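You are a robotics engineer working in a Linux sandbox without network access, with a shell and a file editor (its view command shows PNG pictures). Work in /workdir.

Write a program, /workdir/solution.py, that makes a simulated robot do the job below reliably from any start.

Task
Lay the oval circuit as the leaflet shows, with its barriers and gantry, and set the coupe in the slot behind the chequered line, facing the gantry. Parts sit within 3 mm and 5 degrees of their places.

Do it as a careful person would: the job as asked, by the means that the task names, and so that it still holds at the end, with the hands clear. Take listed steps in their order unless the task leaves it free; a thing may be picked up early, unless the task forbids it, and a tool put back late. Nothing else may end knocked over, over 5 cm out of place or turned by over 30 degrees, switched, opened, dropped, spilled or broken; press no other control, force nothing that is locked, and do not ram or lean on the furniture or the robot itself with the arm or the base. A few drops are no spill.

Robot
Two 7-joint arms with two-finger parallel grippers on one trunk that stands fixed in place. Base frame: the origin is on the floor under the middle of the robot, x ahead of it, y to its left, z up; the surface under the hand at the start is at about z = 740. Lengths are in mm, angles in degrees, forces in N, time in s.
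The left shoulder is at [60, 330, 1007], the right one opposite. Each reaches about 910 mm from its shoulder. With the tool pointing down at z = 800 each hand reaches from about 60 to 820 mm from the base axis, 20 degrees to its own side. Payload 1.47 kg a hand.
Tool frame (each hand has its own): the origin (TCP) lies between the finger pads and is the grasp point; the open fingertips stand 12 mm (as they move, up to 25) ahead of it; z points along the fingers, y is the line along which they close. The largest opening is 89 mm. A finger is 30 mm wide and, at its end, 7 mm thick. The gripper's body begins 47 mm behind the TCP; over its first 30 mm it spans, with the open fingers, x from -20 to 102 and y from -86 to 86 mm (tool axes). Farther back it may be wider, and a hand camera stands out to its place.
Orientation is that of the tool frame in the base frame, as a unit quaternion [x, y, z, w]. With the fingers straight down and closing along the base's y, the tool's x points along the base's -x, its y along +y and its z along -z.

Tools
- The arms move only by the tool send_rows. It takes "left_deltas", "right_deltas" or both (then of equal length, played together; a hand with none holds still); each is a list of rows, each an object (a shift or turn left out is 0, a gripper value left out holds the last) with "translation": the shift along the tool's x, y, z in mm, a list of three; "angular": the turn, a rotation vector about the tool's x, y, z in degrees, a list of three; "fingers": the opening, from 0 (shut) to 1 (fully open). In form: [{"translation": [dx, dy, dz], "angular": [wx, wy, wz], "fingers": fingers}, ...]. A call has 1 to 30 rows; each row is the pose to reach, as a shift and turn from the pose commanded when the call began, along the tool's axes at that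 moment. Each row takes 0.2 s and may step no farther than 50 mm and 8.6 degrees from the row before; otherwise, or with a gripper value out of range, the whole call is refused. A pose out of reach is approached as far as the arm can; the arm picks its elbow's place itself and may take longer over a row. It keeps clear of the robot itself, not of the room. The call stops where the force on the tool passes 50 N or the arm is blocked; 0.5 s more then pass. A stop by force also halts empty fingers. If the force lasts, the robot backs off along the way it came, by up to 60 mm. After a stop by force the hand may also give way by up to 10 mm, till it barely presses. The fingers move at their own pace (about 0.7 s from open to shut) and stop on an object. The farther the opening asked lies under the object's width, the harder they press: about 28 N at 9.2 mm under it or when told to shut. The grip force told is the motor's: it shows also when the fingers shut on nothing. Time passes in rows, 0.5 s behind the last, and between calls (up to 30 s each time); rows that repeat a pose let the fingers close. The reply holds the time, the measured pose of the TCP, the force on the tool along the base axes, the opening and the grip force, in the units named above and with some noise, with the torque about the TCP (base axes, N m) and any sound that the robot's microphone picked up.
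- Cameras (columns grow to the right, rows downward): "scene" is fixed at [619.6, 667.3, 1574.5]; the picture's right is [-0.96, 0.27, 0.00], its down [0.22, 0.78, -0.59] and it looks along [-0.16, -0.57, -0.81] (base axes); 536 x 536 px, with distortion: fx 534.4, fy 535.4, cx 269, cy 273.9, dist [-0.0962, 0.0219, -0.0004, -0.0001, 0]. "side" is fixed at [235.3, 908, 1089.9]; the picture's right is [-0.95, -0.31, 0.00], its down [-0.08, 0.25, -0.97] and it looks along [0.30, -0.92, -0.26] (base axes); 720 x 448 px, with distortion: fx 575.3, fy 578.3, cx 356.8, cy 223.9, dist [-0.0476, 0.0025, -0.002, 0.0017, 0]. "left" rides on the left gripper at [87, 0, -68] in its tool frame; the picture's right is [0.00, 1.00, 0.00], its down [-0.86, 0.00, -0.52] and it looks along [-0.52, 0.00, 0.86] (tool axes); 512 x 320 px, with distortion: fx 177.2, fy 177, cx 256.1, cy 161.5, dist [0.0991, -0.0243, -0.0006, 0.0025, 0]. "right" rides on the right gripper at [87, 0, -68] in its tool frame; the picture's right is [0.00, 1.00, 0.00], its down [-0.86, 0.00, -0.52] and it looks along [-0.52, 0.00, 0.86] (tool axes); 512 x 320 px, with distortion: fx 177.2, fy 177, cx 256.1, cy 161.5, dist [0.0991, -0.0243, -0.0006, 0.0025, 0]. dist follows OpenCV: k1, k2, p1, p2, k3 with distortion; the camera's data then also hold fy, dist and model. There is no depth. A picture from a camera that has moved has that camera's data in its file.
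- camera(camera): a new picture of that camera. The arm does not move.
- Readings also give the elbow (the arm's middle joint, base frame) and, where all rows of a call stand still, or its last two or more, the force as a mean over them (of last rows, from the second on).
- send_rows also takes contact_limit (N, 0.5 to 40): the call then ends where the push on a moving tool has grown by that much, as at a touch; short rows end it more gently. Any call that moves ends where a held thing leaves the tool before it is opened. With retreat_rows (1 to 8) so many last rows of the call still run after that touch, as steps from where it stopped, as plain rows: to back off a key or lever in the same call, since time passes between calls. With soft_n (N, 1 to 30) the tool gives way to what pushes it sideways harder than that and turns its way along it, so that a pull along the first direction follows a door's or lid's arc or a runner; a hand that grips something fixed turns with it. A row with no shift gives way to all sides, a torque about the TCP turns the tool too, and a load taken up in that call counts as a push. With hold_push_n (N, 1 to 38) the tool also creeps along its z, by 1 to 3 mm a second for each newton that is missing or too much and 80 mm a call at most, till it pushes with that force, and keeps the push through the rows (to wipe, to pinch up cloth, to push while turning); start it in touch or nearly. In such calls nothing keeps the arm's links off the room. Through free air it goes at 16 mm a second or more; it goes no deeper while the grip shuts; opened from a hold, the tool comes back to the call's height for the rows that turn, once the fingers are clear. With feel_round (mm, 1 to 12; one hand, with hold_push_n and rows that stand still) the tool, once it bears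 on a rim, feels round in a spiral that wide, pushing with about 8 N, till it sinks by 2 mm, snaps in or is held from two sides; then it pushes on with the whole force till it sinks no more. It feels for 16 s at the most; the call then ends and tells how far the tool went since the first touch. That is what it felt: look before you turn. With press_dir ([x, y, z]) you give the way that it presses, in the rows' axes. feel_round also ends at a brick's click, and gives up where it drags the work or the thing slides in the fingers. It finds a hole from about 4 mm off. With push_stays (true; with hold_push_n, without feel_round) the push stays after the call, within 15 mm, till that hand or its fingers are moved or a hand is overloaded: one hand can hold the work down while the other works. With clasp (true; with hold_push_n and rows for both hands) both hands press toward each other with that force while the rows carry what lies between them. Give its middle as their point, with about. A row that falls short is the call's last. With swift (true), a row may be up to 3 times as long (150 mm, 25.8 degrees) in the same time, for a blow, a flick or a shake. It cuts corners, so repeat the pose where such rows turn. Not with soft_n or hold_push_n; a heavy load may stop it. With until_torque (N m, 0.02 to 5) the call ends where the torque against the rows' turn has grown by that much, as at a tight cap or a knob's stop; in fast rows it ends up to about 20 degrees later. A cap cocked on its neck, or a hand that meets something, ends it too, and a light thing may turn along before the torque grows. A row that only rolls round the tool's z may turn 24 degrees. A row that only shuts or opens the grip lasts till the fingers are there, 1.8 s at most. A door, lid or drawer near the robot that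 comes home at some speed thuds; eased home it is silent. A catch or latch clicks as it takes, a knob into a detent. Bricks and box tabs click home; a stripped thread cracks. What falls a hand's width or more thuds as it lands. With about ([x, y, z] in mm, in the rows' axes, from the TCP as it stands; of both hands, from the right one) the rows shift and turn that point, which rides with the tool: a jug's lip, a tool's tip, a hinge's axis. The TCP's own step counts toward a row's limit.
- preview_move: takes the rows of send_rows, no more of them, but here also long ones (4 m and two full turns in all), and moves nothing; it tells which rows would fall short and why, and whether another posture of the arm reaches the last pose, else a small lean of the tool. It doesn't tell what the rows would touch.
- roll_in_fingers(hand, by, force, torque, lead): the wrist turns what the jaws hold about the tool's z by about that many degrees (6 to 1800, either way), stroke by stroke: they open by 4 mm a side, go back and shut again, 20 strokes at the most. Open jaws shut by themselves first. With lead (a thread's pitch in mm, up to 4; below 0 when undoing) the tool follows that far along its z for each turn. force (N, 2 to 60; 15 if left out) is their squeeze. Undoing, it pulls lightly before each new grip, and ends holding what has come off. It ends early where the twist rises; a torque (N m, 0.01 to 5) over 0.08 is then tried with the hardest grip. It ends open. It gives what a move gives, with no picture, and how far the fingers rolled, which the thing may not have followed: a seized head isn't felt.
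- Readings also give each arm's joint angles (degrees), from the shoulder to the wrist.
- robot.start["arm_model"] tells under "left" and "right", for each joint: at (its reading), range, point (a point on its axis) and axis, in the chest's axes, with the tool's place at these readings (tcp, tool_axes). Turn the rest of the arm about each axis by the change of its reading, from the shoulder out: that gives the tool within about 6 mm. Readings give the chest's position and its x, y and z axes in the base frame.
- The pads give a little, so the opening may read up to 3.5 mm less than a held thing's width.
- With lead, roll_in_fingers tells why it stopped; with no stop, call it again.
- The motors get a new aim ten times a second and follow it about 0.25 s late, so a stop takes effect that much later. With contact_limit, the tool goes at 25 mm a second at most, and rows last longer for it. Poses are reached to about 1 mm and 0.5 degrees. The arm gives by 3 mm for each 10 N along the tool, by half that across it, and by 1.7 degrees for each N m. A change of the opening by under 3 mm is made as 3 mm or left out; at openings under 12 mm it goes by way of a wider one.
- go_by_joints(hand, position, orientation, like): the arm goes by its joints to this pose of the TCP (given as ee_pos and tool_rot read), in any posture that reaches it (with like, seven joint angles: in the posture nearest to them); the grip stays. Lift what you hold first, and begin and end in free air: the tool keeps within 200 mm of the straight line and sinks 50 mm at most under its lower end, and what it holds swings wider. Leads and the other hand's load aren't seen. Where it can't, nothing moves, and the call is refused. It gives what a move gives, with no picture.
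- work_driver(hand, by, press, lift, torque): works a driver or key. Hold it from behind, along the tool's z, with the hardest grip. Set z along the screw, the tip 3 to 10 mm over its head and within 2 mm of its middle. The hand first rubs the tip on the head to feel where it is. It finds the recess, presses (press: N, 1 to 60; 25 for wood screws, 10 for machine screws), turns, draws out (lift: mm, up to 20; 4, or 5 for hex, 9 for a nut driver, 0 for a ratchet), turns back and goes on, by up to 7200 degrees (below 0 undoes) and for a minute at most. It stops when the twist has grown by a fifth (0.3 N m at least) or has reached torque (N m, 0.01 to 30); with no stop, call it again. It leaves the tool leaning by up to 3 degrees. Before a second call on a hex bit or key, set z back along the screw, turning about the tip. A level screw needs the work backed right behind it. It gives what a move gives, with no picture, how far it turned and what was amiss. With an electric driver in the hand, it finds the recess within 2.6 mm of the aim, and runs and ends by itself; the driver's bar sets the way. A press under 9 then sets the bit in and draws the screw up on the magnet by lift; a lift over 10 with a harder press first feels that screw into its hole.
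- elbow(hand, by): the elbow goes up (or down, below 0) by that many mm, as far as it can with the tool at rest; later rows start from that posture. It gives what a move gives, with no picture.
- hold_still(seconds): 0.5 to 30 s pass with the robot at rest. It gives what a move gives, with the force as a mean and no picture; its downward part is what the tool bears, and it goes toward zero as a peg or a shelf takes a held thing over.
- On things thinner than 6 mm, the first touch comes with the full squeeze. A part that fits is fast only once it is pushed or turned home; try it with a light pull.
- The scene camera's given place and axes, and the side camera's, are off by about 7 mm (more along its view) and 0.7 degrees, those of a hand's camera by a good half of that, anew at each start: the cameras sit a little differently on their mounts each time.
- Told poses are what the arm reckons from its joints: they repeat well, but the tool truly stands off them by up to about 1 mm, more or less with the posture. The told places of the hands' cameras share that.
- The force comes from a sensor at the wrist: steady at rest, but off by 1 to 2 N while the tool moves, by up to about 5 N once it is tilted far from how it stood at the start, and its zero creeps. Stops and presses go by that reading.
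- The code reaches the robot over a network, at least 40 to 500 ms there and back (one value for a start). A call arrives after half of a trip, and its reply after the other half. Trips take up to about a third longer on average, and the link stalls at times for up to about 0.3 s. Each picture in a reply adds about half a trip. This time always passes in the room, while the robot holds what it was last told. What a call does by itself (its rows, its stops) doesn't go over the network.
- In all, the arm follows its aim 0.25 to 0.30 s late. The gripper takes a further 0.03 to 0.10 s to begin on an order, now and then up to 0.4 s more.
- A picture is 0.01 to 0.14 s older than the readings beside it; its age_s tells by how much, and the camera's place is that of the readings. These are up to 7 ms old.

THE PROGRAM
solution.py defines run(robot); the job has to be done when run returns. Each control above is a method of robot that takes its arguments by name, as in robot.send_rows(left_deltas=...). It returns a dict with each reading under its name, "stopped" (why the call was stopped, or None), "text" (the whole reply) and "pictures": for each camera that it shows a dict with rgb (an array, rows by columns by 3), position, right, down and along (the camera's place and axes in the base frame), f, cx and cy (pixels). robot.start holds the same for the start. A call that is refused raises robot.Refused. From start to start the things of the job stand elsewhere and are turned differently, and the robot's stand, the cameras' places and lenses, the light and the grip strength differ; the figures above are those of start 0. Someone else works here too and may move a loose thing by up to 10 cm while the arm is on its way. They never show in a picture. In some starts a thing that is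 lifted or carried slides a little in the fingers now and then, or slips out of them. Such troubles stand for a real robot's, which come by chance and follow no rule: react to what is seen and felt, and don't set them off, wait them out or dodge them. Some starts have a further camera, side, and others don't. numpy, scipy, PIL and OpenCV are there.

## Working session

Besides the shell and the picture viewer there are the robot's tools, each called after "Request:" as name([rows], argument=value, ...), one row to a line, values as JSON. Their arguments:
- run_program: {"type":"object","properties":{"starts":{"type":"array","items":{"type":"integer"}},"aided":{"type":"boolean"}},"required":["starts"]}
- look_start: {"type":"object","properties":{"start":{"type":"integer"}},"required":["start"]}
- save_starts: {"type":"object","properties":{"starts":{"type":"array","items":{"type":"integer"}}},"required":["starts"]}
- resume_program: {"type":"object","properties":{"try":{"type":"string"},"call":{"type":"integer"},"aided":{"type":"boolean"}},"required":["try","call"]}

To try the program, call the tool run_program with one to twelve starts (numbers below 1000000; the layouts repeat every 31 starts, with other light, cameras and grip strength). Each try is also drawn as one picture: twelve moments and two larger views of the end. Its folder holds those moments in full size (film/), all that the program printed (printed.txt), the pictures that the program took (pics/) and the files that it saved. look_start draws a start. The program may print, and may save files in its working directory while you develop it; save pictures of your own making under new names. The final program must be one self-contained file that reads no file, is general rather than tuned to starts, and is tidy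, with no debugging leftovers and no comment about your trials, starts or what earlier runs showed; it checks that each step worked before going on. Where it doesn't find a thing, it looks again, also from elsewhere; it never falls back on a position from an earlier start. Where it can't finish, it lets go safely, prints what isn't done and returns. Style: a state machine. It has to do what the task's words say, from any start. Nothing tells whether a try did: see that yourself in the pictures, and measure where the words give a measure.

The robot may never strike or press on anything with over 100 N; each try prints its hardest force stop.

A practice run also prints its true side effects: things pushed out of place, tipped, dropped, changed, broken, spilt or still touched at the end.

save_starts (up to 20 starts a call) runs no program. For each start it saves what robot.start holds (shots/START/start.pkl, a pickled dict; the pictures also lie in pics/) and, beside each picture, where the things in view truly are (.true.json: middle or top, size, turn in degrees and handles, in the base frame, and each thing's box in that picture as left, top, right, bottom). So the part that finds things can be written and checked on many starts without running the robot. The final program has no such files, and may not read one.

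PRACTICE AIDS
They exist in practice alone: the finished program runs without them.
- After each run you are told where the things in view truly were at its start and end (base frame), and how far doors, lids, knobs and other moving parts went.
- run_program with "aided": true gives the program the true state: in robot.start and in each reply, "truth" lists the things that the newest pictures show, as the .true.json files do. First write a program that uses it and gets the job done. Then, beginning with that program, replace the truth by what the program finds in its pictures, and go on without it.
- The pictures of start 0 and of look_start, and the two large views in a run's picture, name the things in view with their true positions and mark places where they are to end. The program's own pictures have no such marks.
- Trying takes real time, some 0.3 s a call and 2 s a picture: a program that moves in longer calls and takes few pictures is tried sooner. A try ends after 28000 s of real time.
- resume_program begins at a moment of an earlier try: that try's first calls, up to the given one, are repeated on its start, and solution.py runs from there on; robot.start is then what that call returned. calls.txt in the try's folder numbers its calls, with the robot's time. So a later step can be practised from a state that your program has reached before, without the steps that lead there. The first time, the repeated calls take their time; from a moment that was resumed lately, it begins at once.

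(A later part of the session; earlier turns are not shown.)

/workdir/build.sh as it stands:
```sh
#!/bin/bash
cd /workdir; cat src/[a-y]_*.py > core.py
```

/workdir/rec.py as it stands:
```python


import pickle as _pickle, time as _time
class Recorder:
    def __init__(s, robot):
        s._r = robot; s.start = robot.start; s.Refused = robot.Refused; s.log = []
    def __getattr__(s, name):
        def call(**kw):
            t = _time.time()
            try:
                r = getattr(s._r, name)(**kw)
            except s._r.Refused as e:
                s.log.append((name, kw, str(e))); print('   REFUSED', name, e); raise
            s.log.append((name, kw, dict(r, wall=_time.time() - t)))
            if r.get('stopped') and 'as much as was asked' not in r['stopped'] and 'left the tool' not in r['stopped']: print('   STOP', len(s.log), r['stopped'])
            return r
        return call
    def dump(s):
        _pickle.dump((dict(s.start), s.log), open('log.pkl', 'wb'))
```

```bash
cd /workdir; ls; wc -l src/*.py; cat mk.sh
```

```text
an1.py
base2.py
base_explore.py
build.sh
cal.py
cal5.pkl
cal7.pkl
cal7.py
core.py
d1.py
dev.py
dv.py
e.py
ed1.py
ex1.py
ex2.py
ex3.py
ex4.py
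ex5.py
ex6.py
ex7.py
ex8.py
g1.py
g2.py
g3.py
g4.py
g5.py
g6.py
g7.py
geo.py
h1.pkl
h1.py
hold
kin.py
l1.py
leaf.py
m1.py
m2.py
m3.py
mk.sh
mont.py
off.py
p1.py
p2.py
p3.py
pics
q1.py
q2.py
q3.py
q4.py
q5.py
rec.py
rp.py
rr.py
ruler.py
runs
shots
sm.py
solution.py
src
src_old1
src_old2
src_old3
start0
survey.pkl
t1.py
t2.py
t3.py
t4.py
t5.py
tab.py
tr.sh
ts.sh
tt.py
tune.py
v
   72 src/a_geometry.py
  219 src/b_models.py
  199 src/c_vision.py
  138 src/d_mat.py
  197 src/e_finding.py
  258 src/f_arm.py
  367 src/g_planning.py
  532 src/h_job.py
 1982 total
#!/bin/bash
cd /workdir; ./build.sh; cat core.py rec.py dev.py $1 > solution.py; python -c "import ast;ast.parse(open('solution.py').read())"
```

```bash
cd /workdir; cat src/a_*.py src/b_*.py
```

```text
import copy
import functools
import itertools
from collections import namedtuple

import cv2
import numpy as np
from scipy.ndimage import gaussian_filter1d, map_coordinates
from scipy.optimize import least_squares
from scipy.spatial import ConvexHull, cKDTree
from scipy.spatial.transform import Rotation


# ---------------------------------------------------------------- poses (4 x 4, mm and degrees)

def rigid(rotation, shift):
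    pose = np.eye(4)
    pose[:3, :3], pose[:3, 3] = rotation, shift
    return pose


def frame(x=0.0, y=0.0, z=0.0, yaw=0.0, pitch=0.0, roll=0.0):
    return rigid(Rotation.from_euler("ZYX", [yaw, pitch, roll], degrees=True).as_matrix(), [x, y, z])


UPRIGHT = frame()


def inverse(pose):
    return rigid(pose[:3, :3].T, -pose[:3, :3].T @ pose[:3, 3])


def apply(pose, points):
    return np.asarray(points) @ pose[:3, :3].T + pose[:3, 3]


def nudge(step):
    """The pose made of a shift and a rotation vector."""
    return rigid(Rotation.from_rotvec(step[3:], degrees=True).as_matrix(), step[:3])


def step_between(first, second):
    """The shift and rotation vector from one pose to another, in the first one's axes."""
    change = inverse(first) @ second
    return np.r_[change[:3, 3], Rotation.from_matrix(change[:3, :3]).as_rotvec(degrees=True)]


def gap_between(first, second):
    """Distance and angle between two poses."""
    step = step_between(first, second)
    return np.linalg.norm(step[:3]), np.linalg.norm(step[3:])


def yaw_of(pose):
    return np.degrees(np.arctan2(pose[1, 0], pose[0, 0]))


def tilt_of(pose):
    return np.degrees(np.arccos(np.clip(pose[2, 2], -1, 1)))


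def wrap(angle):
    return (angle + 180) % 360 - 180


def raised(pose, by):
    return rigid(pose[:3, :3], pose[:3, 3] + [0, 0, by])


def levelled(pose, z):
    return frame(pose[0, 3], pose[1, 3], z, yaw_of(pose))


# ---------------------------------------------------------------- the set's parts
# Each part's frame lies in the middle of its underside; the fingers close along its y.

Solid = namedtuple("Solid", "points faces normals offsets caps")

DARK, SLOT, WHITE, RAIL, RED, YELLOW, ORANGE, BLACK, TEAL, LETTERING = range(10)
PALETTE = np.float32([[78, 80, 86], [25, 27, 29], [215, 212, 205], [170, 165, 155], [165, 60, 55],
                      [175, 145, 40], [185, 92, 40], [40, 38, 36], [55, 105, 118], [160, 170, 170]])
MAT_COLOUR = np.float32([88, 150, 100])

TRACK_HEIGHT = 10.0
HALF_WIDTH = 27.9
CURVE_RADIUS = 85.0
SHORT_LENGTH = 65.0
BARRIER_RADIUS = 113.4
BARRIER_HOLE = (37.1, 11.45)
GANTRY_PEGS = (46.0, 23.5)
COUPE_PLACE = -12.8
STAND_HEIGHT = 5.0


def prism(outline, bottom, top):
    """An upright solid on a counter-clockwise outline."""
    outline = np.array(outline, float)
    count = len(outline)
    points = np.vstack([np.c_[outline, np.full(count, z)] for z in (bottom, top)])
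    edges = np.roll(outline, -1, 0) - outline
    normals = np.c_[edges[:, 1], -edges[:, 0], np.zeros(count)] / np.hypot(*edges.T)[:, None]
    normals = np.vstack([normals, [0, 0, -1], [0, 0, 1]])
    faces = [[i, (i + 1) % count, (i + 1) % count + count, i + count] for i in range(count)]
    faces += [list(range(count)), list(range(count, 2 * count))]
    offsets = np.array([normal @ points[face[0]] for normal, face in zip(normals, faces)])
    return Solid(points, faces, normals, offsets, 2)


def hull(points):
    shape = ConvexHull(np.array(points, float))
    return Solid(shape.points, list(shape.simplices), shape.equations[:, :3], -shape.equations[:, 3], 0)


def box(x, y, z):
    (x0, x1), (y0, y1) = sorted(x), sorted(y)
    return prism([(x0, y0), (x1, y0), (x1, y1), (x0, y1)], *sorted(z))


def arc(radius, first, last, count, centre):
    """Points on a circle round (0, centre); the angles count from the lowest point."""
    angles = np.radians(np.linspace(first, last, count))
    return list(zip(radius * np.sin(angles), centre - radius * np.cos(angles)))


def along_arc(radius, angle, z):
    return frame(0, radius, z, angle) @ frame(0, -radius)


def disc(x, y, radius):
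    return [(x + radius * np.cos(a), y + radius * np.sin(a)) for a in np.arange(10) * np.pi / 5]


def peg(x, y):
    return prism(disc(x, y, 1.9), TRACK_HEIGHT, TRACK_HEIGHT + 7.5)


def track_solids(ends, right_edge=(), left_edge=()):
    """A piece of track; each end's frame points outward and has a dovetail tab and a socket."""
    end = [(-0.3, -HALF_WIDTH), (-0.3, 13.5), (-7.6, 11.3), (-7.6, 23.7), (-0.3, 21.5), (-0.3, HALF_WIDTH)]
    tab = [(0, -21, 0), (0, -14, 0), (7, -23, 0), (7, -12, 0), (0, -21, 7), (0, -14, 7), (7, -23, 7), (7, -12, 7),
           (0, -19.5, 9.8), (0, -15.5, 9.8), (5, -20.5, 9.8), (5, -14.5, 9.8)]
    front, back = (list(apply(pose, np.c_[end, np.zeros(len(end))])[:, :2]) for pose in ends)
    outline = front + list(left_edge) + back + list(right_edge)
    return [prism(outline, 0, TRACK_HEIGHT)] + [hull(apply(pose, tab)) for pose in ends]


def paint_track(across, z, normal):
    paint = np.full(len(z), DARK, np.uint8)
    top = (normal[:, 2] > 0.99) & (abs(z - TRACK_HEIGHT) < 0.1)
    across = abs(across)
    paint[top & (across < 1.55)] = SLOT
    paint[top & (abs(across - 7.4) < 0.47)] = RAIL
    paint[top & (abs(across - 26.3) < 0.82)] = WHITE
    paint[abs(normal[:, 2]) < 0.1] = BLACK
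    return paint, top


def paint_short(x, y, z, normal):
    return paint_track(y, z, normal)[0]


def paint_curve(x, y, z, normal):
    radius = np.hypot(x, CURVE_RADIUS - y)
    paint, top = paint_track(radius - CURVE_RADIUS, z, normal)
    block = np.rint(np.degrees(np.arctan2(x, CURVE_RADIUS - y)) / 6.8)
    kerb = top & (radius > 59.5) & (radius < 65) & (abs(block) < 5)
    paint[kerb] = np.where(block[kerb] % 2, WHITE, RED)
    return paint


def paint_terminal(x, y, z, normal):
    paint, top = paint_track(y, z, normal)
    chequer = top & (abs(x - 29) < 4) & (abs(abs(y) - 16.8) < 8)
    light = (((abs(y) - 8.8) // 4 + (y > 0) + (x > 29)) % 2) == 0
    paint[chequer] = np.where(light[chequer], WHITE, SLOT)
    paint[top & (((abs(x + 20) < 13.2) & (abs(y + 17.7) < 2.9)) | ((abs(x - 0.8) < 4.8) & (abs(y + 18) < 1.9)))] = LETTERING
    paint[(y > HALF_WIDTH - 0.2) & (abs(x + 10) < 40.2)] = TEAL
    lid = (normal[:, 2] > 0.99) & (z > 20)
    paint[lid & (abs(x + 11) < 24.7) & (abs(y - 50.2) < 2.3) & (abs(x + 9.3) > 1.5)] = LETTERING
    for socket, colour in ((-34.3, RED), (12, BLACK)):
        paint[lid & (abs(np.hypot(x - socket, y - 37) - 3.1) < 1.3)] = colour
    return paint


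def paint_barrier(x, y, z, normal):
    paint = np.full(len(z), WHITE, np.uint8)
    wall = (abs(np.hypot(x, BARRIER_RADIUS - y) - BARRIER_RADIUS) < 1.4) & (abs(normal[:, 1]) > 0.8)
    paint[wall & (abs(abs(z - 9.1) - 3) < 1.5)] = RED
    paint[(abs(normal[:, 2]) > 0.9) & (np.hypot(abs(x) - BARRIER_HOLE[0], y - BARRIER_HOLE[1]) < 2.3)] = BLACK
    return paint


def paint_gantry(x, y, z, normal):
    paint = np.full(len(z), YELLOW, np.uint8)
    panel = (abs(normal[:, 0]) > 0.9) & (abs(y) < 19) & (abs(z - 47.9) < 4.9)
    paint[panel] = BLACK
    paint[(abs(x) > 5.95) & (z > 41)] = RED
    paint[(normal[:, 2] < -0.9) & (np.hypot(x, abs(y) - GANTRY_PEGS[1]) < 2.3)] = BLACK
    return paint


def paint_coupe(x, y, z, normal):
    paint = np.full(len(z), ORANGE, np.uint8)
    y, upper = abs(y), normal[:, 2] > 0.5
    paint[upper & (abs(y - 2.05) < 1.3) & (x < 34.3)] = BLACK
    paint[upper & (y < 7.7) & ((abs(x + 19.05) < 3.75) | (abs(x - 0.5) < 3))] = BLACK
    paint[upper & (y < 3.3) & (abs(x + 8) < 3.4)] = WHITE
    paint[upper & (y < 1.4) & (abs(x + 8) < 2.1)] = DARK
    paint[(y > 8) & (y < 10.2) & (abs(x + 11) < 10) & (abs(z - 15.3) < 1.5) & ~upper] = BLACK
    wheel = np.minimum(np.hypot(x + 20.3, z - 5.7) / 5.7, np.hypot(x - 18.7, z - 5.2) / 5.2)
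    paint[(y > 11) & (wheel < 1.03)] = BLACK
    paint[(y > 14) & (wheel < 0.6)] = DARK
    paint[(normal[:, 2] < -0.9) & (y < 9) & (abs(x - 0.5) < 27.5)] = BLACK
    return paint


def mirrored(points):
    return [(x, side * y, z) for x, y, z in points for side in (1, -1)]


def coupe_solids():
    sections = [(-35, 11.5, 4, 10.8), (-31, 13.5, 3.3, 12.6), (-21, 16.3, 3, 14), (13, 16.3, 3, 13.3),
                (25, 15, 3, 12.1), (31, 12.5, 3.3, 10.2), (35, 7.5, 4, 7.6)]
    body = [point for x, half, low, high in sections
            for point in ((x, half - 1, low), (x, half, low + 1.5), (x, half, high - 2.5), (x, half - 2.8, high))]
    cabin = [(-31, 9, 12.6), (-22.8, 8.2, 15.6), (-15.3, 8.2, 18.4), (-9, 8.2, 19.6), (-2.5, 8.2, 18.9),
             (3.5, 9.5, 13.3), (-15, 10.3, 13), (-2, 10.3, 13)]
    wheels = [hull([(x, side * y, z) for x, z in disc(axle, radius, radius) for y in (11.5, 16.3)])
              for axle, radius in ((-20.3, 5.7), (18.7, 5.2)) for side in (1, -1)]
    return [hull(mirrored(body)), hull(mirrored(cabin))] + wheels


def barrier_solids():
    wall = (arc(BARRIER_RADIUS + 1.2, -24, 24, 17, BARRIER_RADIUS) + arc(BARRIER_RADIUS - 1.2, 24, -24, 17, BARRIER_RADIUS))
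    x, y = BARRIER_HOLE
    return [prism(wall, 0, 16)] + [box((side * x - 4.5, side * x + 4.5), (y - 4.6, y + 4.6), (0, 14)) for side in (1, -1)]


def gantry_solids():
    solids = [box((-5.85, 5.85), (-28.25, 28.25), (40.7, 55.9))]
    solids += [hull([(x, y, z) for y, z in disc(lamp, 47.9, 2.6) for x in (-6.4, 6.4)]) for lamp in (-13.5, -4.5, 4.5, 13.5)]
    for y in (GANTRY_PEGS[1], -GANTRY_PEGS[1]):
        solids += [box((-3.8, 3.8), (y - 3.4, y + 3.4), (9.8, 40.7)), box((-9.7, 9.7), (y - 4.4, y + 4.4), (0, 9.8))]
    return solids


def surface_points(solid, spacing=2.5):
    """Points along a solid's edges and, for a prism, over its top."""
    points = []
    for face in solid.faces:
        for first, second in zip(solid.points[face], np.roll(solid.points[face], 1, 0)):
            points.append(np.linspace(first, second, int(np.linalg.norm(second - first) / spacing) + 2))
    if solid.caps:
        top = solid.points[solid.faces[-1]]
        outline = np.float32(top[:, :2])
        points += [[(x, y, top[0, 2])] for x in np.arange(*np.sort(top[:, 0])[[0, -1]], 2 * spacing)
                   for y in np.arange(*np.sort(top[:, 1])[[0, -1]], 2 * spacing) if cv2.pointPolygonTest(outline, (x, y), False) > 0]
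    points = np.vstack(points)
    return points[np.unique(np.rint(points / spacing * 1.5), axis=0, return_index=True)[1]]


class Model:
    """A part's shape and paint."""

    def __init__(self, name, solids, paint, ends=()):
        self.name, self.solids, self.paint, self.ends = name, solids, paint, ends
        self.corners = np.vstack([solid.points for solid in solids])
        self.normals = np.vstack([solid.normals for solid in solids]).astype(np.float32)
        self.cloud = np.vstack([surface_points(solid) for solid in solids])
        self.middle = (self.corners.min(0) + self.corners.max(0)) / 2

    def resting(self, **turn):
        """The pose in which the part, turned this way, touches level ground."""
        return raised(frame(**turn), -apply(frame(**turn), self.corners)[:, 2].min())


def straight_ends(length):
    return frame(length / 2), frame(-length / 2, yaw=180)


CURVE_ENDS = tuple(frame(0, CURVE_RADIUS, yaw=45 * side) @ frame(0, -CURVE_RADIUS, yaw=90 - 90 * side) for side in (1, -1))
CURVE = Model("curve", track_solids(CURVE_ENDS, arc(CURVE_RADIUS + HALF_WIDTH, -45, 45, 25, CURVE_RADIUS)[1:-1],
                                    arc(CURVE_RADIUS - HALF_WIDTH, 45, -45, 19, CURVE_RADIUS)[1:-1])
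              + [peg(*point) for point in arc(108.5, -20, 20, 2, CURVE_RADIUS)], paint_curve, CURVE_ENDS)
SHORT = Model("short straight", track_solids(straight_ends(SHORT_LENGTH)), paint_short, straight_ends(SHORT_LENGTH))
TERMINAL = Model("terminal track", track_solids(straight_ends(2 * SHORT_LENGTH)) + [box((-49.3, 29.3), (HALF_WIDTH, 61.3), (0, 23.7))]
                 + [peg(GANTRY_PEGS[0], side * GANTRY_PEGS[1]) for side in (1, -1)], paint_terminal, straight_ends(2 * SHORT_LENGTH))
BARRIER = Model("barrier", barrier_solids(), paint_barrier)
GANTRY = Model("gantry", gantry_solids(), paint_gantry)
COUPE = Model("coupe", coupe_solids(), paint_coupe)
```

```bash
cd /workdir; cat src/c_*.py src/d_*.py
```

```text
# ---------------------------------------------------------------- pictures

def blur(image, sigma):
    return cv2.GaussianBlur(image, (0, 0), sigma, borderType=cv2.BORDER_REPLICATE).reshape(image.shape)


def project(lens, points):
    """Pixels of points given in the camera's axes; lens is (fx, fy, cx, cy)."""
    return points[..., :2] / np.maximum(points[..., 2:], 1e-3) * lens[:2] + lens[2:]


def fill(image, pixels, value):
    cv2.fillPoly(image, [np.rint(np.clip(pixels, -3e4, 3e4) * 16).astype(np.int32)], value, shift=4)


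class View:
    """A picture freed of distortion, and the pose of its camera."""

    def __init__(self, picture):
        self.lens = np.array([picture["f"], picture.get("fy", picture["f"]), picture["cx"], picture["cy"]], float)
        fx, fy, cx, cy = self.lens
        matrix = np.array([[fx, 0, cx], [0, fy, cy], [0, 0, 1]])
        height, width = picture["rgb"].shape[:2]
        u, v = cv2.initUndistortRectifyMap(matrix, np.array(picture.get("dist", [0] * 5), float), None, matrix,
                                           (width, height), cv2.CV_32F)
        self.image = cv2.remap(np.float32(picture["rgb"]), u, v, cv2.INTER_CUBIC, borderMode=cv2.BORDER_REPLICATE)
        self.usable = (u > 1) & (u < width - 2) & (v > 1) & (v < height - 2)
        axes = Rotation.from_matrix(np.array([picture["right"], picture["down"], picture["along"]]).T)
        self.told = rigid(axes.as_matrix(), picture["position"])
        self.pose = self.told

    def pixels(self, points):
        return project(self.lens, apply(inverse(self.pose), points))

    def without(self, parts, margin=1):
        """This view with the pixels that show the given parts marked as unusable."""
        mask = np.zeros(self.usable.shape, np.uint8)
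        for part in parts:
            for solid in part.model.solids:
                points = apply(inverse(self.pose) @ part.pose, solid.points)
                if points[:, 2].min() > 5:
                    pixels = project(self.lens, points)
                    for face in solid.faces:
                        fill(mask, pixels[face], 1)
        view = copy.copy(self)
        view.usable = self.usable & (cv2.dilate(mask, np.ones((2 * margin + 1,) * 2, np.uint8)) == 0)
        return view


def render(model, pose, lens, shape):
    """Rows, columns, covered shares, points (in the part's axes) and normals of the pixels that show a part."""
    nearness, faces, first = np.zeros(shape, np.float32), np.zeros(shape, np.int32), 0
    for solid in model.solids:
        points = apply(pose, solid.points)
        pixels = project(lens, points)
        low = np.maximum(np.floor(pixels.min(0)), 0).astype(int)
        high = np.minimum(np.ceil(pixels.max(0)) + 1, shape[::-1]).astype(int)
        if (high > low).all():
            normals = solid.normals @ pose[:3, :3].T
            offsets = solid.offsets + normals @ pose[:3, 3]
            sides = len(offsets) - solid.caps
            reach = np.linalg.norm(points, axis=1)
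            order = sorted(np.flatnonzero(offsets < -0.5), key=lambda i: (i >= sides, -reach[solid.faces[i]].mean()))
            index = np.zeros((high - low)[::-1], np.int32)
            for i in order:
                fill(index, pixels[solid.faces[i]] - low, int(i) + 1)
            rows, cols = np.nonzero(index)
            index = index[rows, cols] - 1
            rows, cols = rows + low[1], cols + low[0]
            plane = (normals / np.minimum(offsets, -0.5)[:, None])[index]
            near = plane[:, 0] * (cols - lens[2]) / lens[0] + plane[:, 1] * (rows - lens[3]) / lens[1] + plane[:, 2]
            near = np.clip(near, 1 / points[:, 2].max(), 1 / points[:, 2].min())
            front = near > nearness[rows, cols]
            nearness[rows[front], cols[front]] = near[front]
            faces[rows[front], cols[front]] = index[front] + first
        first += len(solid.offsets)
    rows, cols = np.nonzero(nearness)
    inner = cv2.erode(np.uint8(nearness > 0), cv2.getStructuringElement(cv2.MORPH_CROSS, (3, 3)))
    rays = np.c_[(cols - lens[2]) / lens[0], (rows - lens[3]) / lens[1], np.ones(len(rows))]
    points = apply(inverse(pose), rays / nearness[rows, cols][:, None])
    return rows, cols, 0.5 + 0.5 * inner[rows, cols], points, model.normals[faces[rows, cols]]


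def contrast(nominal, found):
    """How strongly the differences between a part's paints show in the colours found for them; 1 is in full."""
    nominal = nominal - nominal.mean(0)
    return ((nominal * found).mean() + 100) / ((nominal ** 2).mean() + 100)


Comparison = namedtuple("Comparison", "hessian gradient match seen contrast")


def compare(model, pose, view, softness, show=None):
    """Draws a part into a view; tells how well that matches and which move of the part would match better."""
    pose = inverse(view.pose) @ pose
    corners = apply(pose, model.corners)
    if corners[:, 2].min() < 15:
        return None
    pixels, margin = project(view.lens, corners), 6 + 3 * softness
    low = np.maximum(pixels.min(0) - margin, 0).astype(int)
    high = np.minimum(pixels.max(0) + margin + 1, view.usable.shape[::-1]).astype(int)
    if (high - low < 12).any():
        return None
    window = slice(low[1], high[1]), slice(low[0], high[0])
    image, usable = view.image[window], view.usable[window]
    height, width = usable.shape
    fine = 2 if softness else 3 if height * width > 12000 else 5
    lens = np.r_[view.lens[:2] * fine, (view.lens[2:] - low + 0.5) * fine - 0.5]
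    rows, cols, share, points, normals = render(model, pose, lens, (height * fine, width * fine))
    cells = rows // fine * width + cols // fine

    def layer(weights):
        return np.bincount(cells, weights * share, height * width).reshape(height, width).astype(np.float32) / fine ** 2

    cover = layer(1)
    seen = float(cover[usable].sum())
    if seen < 25:
        return None
    paint = model.paint(*points.T, normals)
    paints = np.unique(paint)
    brightness = PALETTE.mean(1)[paint] / 100
    shades = list(normals.T) + [normals[:, 2] * (points[:, 2] / model.corners[:, 2].max() - 1)]
    shares = np.array([paint == p for p in paints] + [brightness * shade for shade in shades], np.float32)
    layers = np.dstack([layer(values) for values in shares])
    sharpness = np.hypot(0.6, softness)
    layers, alpha = blur(layers, sharpness), blur(cover, sharpness)[..., None]

    outside = np.float32(usable & (blur(cover, 1 + 0.7 * softness) < 0.04))[..., None]
    spread = 2 + softness
    ground = ((blur(image * outside, spread) + 0.01 * blur(image * outside, 3 * spread) + 1e-5 * MAT_COLOUR)
              / (blur(outside, spread) + 0.01 * blur(outside, 3 * spread) + 1e-5))
    mask = np.float32(usable)[..., None]
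    if softness:
        image = blur(image * mask, softness) / (blur(mask, softness) + 1e-6)
    used = usable & (blur(cover, 1.2 + softness) > 0.03)
    mask = np.float32(used)[..., None]
    norm = blur(mask, 3 + 2 * softness)[used] + 1e-6

    def detail(stack):
        return stack[used] - 0.9 * blur(stack * mask, 3 + 2 * softness)[used] / norm

    usual = np.vstack([PALETTE[paints], np.zeros((4, 3))])
    design, wanted = detail(layers), detail(image - (1 - alpha) * ground)
    weights = np.ones(len(design))
    stiffness = (0.3 + 3 * softness) * np.eye(len(usual))
    for _ in range(3):
        weighted = design.T * weights
        colours = np.linalg.solve(weighted @ design + stiffness, weighted @ wanted + stiffness @ usual)
        error = wanted - design @ colours
        size = np.linalg.norm(error, axis=1)
        noise = max(np.median(size), 4.0)
        weights = 1 / (1 + (size / (3.5 * noise)) ** 2)

    drawn = layers @ np.float32(colours)
    slope = [np.gradient(drawn, axis=axis) - ground * np.gradient(alpha, axis=axis) for axis in (1, 0)]
    place = blur(np.dstack([layer(c) for c in points.T] + [cover]), sharpness + 0.6)
    place = place[..., :3] / (place[..., 3:] + 1e-9)
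    x, y, z = np.moveaxis(np.float32(apply(pose, place)), 2, 0)[..., None]
    along = [slope[0] * view.lens[0] / z, slope[1] * view.lens[1] / z]
    shift = np.float32(np.stack(along + [-(along[0] * x + along[1] * y) / z], -1) @ pose[:3, :3])
    turn = np.cross(place[:, :, None], shift) * np.float32(np.pi / 180)
    jacobian = -detail(np.concatenate([shift, turn], -1).reshape(height, width, 18)).reshape(-1, 6)
    weighted = jacobian.T * np.repeat(weights, 3) / (3 * noise) ** 2

    actual = detail(image - ground)
    match = 1 - (error ** 2).sum() / ((actual ** 2).sum() + 1e-6)
    if show is not None: show.append((image, drawn + (1 - alpha) * ground, used, error, dict(zip(paints, colours))))  # dev
    sample = np.flatnonzero(usable.ravel()[cells])[::7]
    pattern = contrast(PALETTE[paint[sample]], shares[:, sample].T @ colours)
    return Comparison(weighted @ jacobian, weighted @ error.ravel(), match, seen, pattern)


Fit = namedtuple("Fit", "pose match seen contrast")
FLAT = np.array([20, 20, 0.01, 0.01, 0.01, 30])
FREE = np.array([20, 20, 6, 10, 10, 30])


def fit(model, pose, views, freedom, stages=(2, 1, 0), axes=UPRIGHT):
    """Moves a part from an expected pose till its drawing matches the views.

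    freedom tells how far off that pose may be, along and about the axes of a frame in which the part has the pose axes.
    """
    stiffness = np.kron(np.eye(2), axes[:3, :3]) / freedom[:, None]
    expected, prior = pose, stiffness.T @ stiffness
    for softness in stages:
        for _ in range(6):
            results = [r for r in (compare(model, pose, view, softness) for view in views) if r]
            if not results:
                return Fit(pose, 0.0, 0.0, 0.0)
            step = np.linalg.solve(prior + sum(r.hessian for r in results),
                                   sum(r.gradient for r in results) - prior @ step_between(expected, pose))
            step /= max(1.0, abs(step).max() / 4)
            pose = pose @ nudge(step)
            if abs(step).max() < 0.03 + 0.2 * softness:
                break
    seen = sum(r.seen for r in results)
    return Fit(pose, sum(r.match * r.seen for r in results) / seen, seen, sum(r.contrast * r.seen for r in results) / seen)


# ---------------------------------------------------------------- the work mat
# All places are given in the mat's frame: origin in the middle of its top, y along its length.

NOMINAL_MAT = frame(560, 0, 746)
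MAT_HALF = np.array([165.0, 430.0])
MAT_THICKNESS = 6.0
GRID = 50
TABLE_EDGE = -195.0
LEAFLET_FOOT, LEAFLET_WIDTH, LEAFLET_SLOPE = 172.0, 420.0, np.radians(57)


def greenness(image):
    return (image[..., 1] - np.maximum(image[..., 0], image[..., 2])) / (image[..., 1] + 20)


def balance(view):
    """Takes the camera's brightness and colour cast out of a view, going by the mat."""
    smooth = blur(view.image, 1.5)
    mat = view.usable & (greenness(smooth) > 0.12)
    if mat.sum() > 500:
        view.image *= MAT_COLOUR / np.median(smooth[mat], 0)


def top_down(views, maps, xs, ys, heights):
    """The views' mean, on a level raster, of the least that their maps show at these heights; 0 where none sees it."""
    layers = [np.stack(np.broadcast_arrays(xs[:, None], ys[None, :], float(z)), -1) for z in heights]
    total, weight = 0.0, 1e-3
    for view, values in zip(views, maps):
        rays = layers[0] - view.pose[:3, 3]
        pixels = [np.float32(view.pixels(points)) for points in layers]
        steep = (rays[..., 2] ** 2 / (rays ** 2).sum(-1)) ** 2
        share = steep * cv2.remap(np.float32(view.usable), pixels[0], None, cv2.INTER_NEAREST)
        total = total + share * np.min([cv2.remap(values, at, None, cv2.INTER_LINEAR) for at in pixels], 0)
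        weight = weight + share
    return np.float32(total / weight)


def find_mat(views, near, reach, turns):
    """The pose, within reach of the given one, at which the mat's outline covers most green; None if unseen."""
    maps = [np.clip((greenness(blur(view.image, 1.0)) - 0.08) * 20, -0.6, 1) for view in views]
    cell, best = 3.0, (0.08, None)
    xs, ys = (np.arange(-half - reach, half + reach + 1, cell) for half in MAT_HALF)
    size = tuple(np.rint(2 * MAT_HALF[::-1] / cell).astype(int))
    poses = [view.pose for view in views]
    for turn in turns:
        guess = near @ frame(yaw=turn)
        for view, pose in zip(views, poses):
            view.pose = inverse(guess) @ pose
        green = top_down(views, maps, xs, ys, [0])
        score = cv2.matchTemplate(green, np.ones(size[::-1], np.float32), cv2.TM_CCORR) / np.prod(size)
        i, j = np.unravel_index(score.argmax(), score.shape)
        if score[i, j] > best[0]:
            best = score[i, j], guess @ frame(i * cell - reach - cell / 2, j * cell - reach - cell / 2)
    for view, pose in zip(views, poses):
        view.pose = pose
    return best[1]


def find_leaflet(views):
    """The least and greatest y that the leaflet behind the mat may reach; a wide range if it is unseen."""
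    images = [blur(view.image, 1.5) + 4 for view in views]
    maps = [np.clip((0.10 - (image[..., 0] - image[..., 2]) / image.sum(2)) / 0.03, -1, 1) for image in images]
    ys, count = np.arange(-420, 421, 4.0), int(LEAFLET_WIDTH / 4)
    paper = np.mean([top_down(views, maps, np.array([LEAFLET_FOOT + 33 + z / np.tan(LEAFLET_SLOPE)]), ys, [z])[0]
                     for z in range(15, 50, 5)], 0)
    score = np.convolve(paper, np.ones(count) / count, "same")
    likely = ys[score > score.max() - 0.02] if score.max() > 0.5 else np.array([-100, 100])
    return likely.min() - LEAFLET_WIDTH / 2 - 10, likely.max() + LEAFLET_WIDTH / 2 + 10


def grid_samples():
    """Points on the mat's printed grid, away from its crossings, and the lines' directions there."""
    last = MAT_HALF // GRID * GRID
    points, directions = [], []
    for axis in (0, 1):
        for line in np.arange(-last[axis], last[axis] + 1, GRID):
            for along in np.arange(2.5 - last[1 - axis], last[1 - axis], 5):
                if abs((along + GRID / 2) % GRID - GRID / 2) > 4:
                    points.append((along, line, 0) if axis else (line, along, 0))
                    directions.append((1, 0, 0) if axis else (0, 1, 0))
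    return np.array(points), np.array(directions)


GRID_POINTS, GRID_DIRECTIONS = grid_samples()


def trace_grid(view, light, bare, reach):
    """Grid points in view, the pixels where their lines truly run, and the directions across the lines."""
    pixels = view.pixels(GRID_POINTS)
    along = view.pixels(GRID_POINTS + GRID_DIRECTIONS) - pixels
    scale = np.linalg.norm(along, axis=1)
    cols, rows = np.clip(pixels, 0, np.array(bare.shape[::-1]) - 1).astype(int).T
    chosen = bare[rows, cols] & (scale > 0.2) & (np.linalg.norm(GRID_POINTS - view.pose[:3, 3], axis=1) < 400)
    pixels, along = pixels[chosen], along[chosen]
    across = along[:, ::-1] * [-1, 1] / scale[chosen, None]
    offsets = np.arange(-reach - 4, reach + 4.01, 0.25)
    probes = (pixels[:, None, None] + offsets[:, None, None] * across[:, None, None]
              + np.arange(-2, 3)[:, None] * along[:, None, None])
    profile = map_coordinates(light, [probes[..., 1], probes[..., 0]], order=1, mode="nearest").mean(2)
    ridge, offsets = -gaussian_filter1d(profile, 4.5, axis=1, order=2)[:, 16:-16], offsets[16:-16]
    peak = ridge.argmax(1)
    inside = (peak > 0) & (peak < len(offsets) - 1)
    peak = np.clip(peak, 1, len(offsets) - 2)
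    before, top, after = (ridge[np.arange(len(peak)), peak + k] for k in (-1, 0, 1))
    offset = offsets[peak] + 0.125 * (before - after) / np.minimum(before - 2 * top + after, -1e-9)
    good = inside & (top > 0.3 * np.median(top)) if len(top) else inside
    return GRID_POINTS[chosen][good], (pixels + offset[:, None] * across)[good], across[good]


def locate_camera(view, doubt, reaches):
    """Corrects a view's pose by the grid; tells how far off (mm) a point near the fingers may then be."""
    bare = np.uint8(view.usable & (greenness(blur(view.image, 1.5)) > 0.12))
    bare = cv2.erode(bare, np.ones((7, 7), np.uint8), borderValue=0) > 0
    light = np.log(np.maximum(view.image.mean(2), 0) + 5)
    expected, prior = view.pose, np.diag(1 / np.repeat(doubt, 3) ** 2)
    for reach in reaches:
        points, pixels, across = trace_grid(view, light, bare, reach)
        if len(points) < 30:
            view.pose = expected
            return np.inf
        for _ in range(6):
            local = apply(inverse(view.pose), points)
            error = ((pixels - project(view.lens, local)) * across).sum(1)
            pull = across * view.lens[:2] / local[:, 2:]
            pull = np.c_[pull, -(pull * local[:, :2]).sum(1) / local[:, 2]]
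            jacobian = -np.c_[pull, np.radians(np.cross(local, pull))]
            noise = max(1.48 * np.median(abs(error)), 0.08)
            weighted = jacobian.T / (1 + (error / (2 * noise)) ** 2) / (2 * noise) ** 2
            certainty = weighted @ jacobian + prior
            step = np.linalg.solve(certainty, weighted @ error - prior @ step_between(expected, view.pose))
            view.pose = view.pose @ nudge(step)
    if noise > 0.45:
        view.pose = expected
        return np.inf
    lever = np.c_[np.eye(3), np.radians(np.cross(np.eye(3), [0, 35, 110])).T]
    return np.sqrt(np.trace(lever @ np.linalg.solve(certainty, lever.T)))
```

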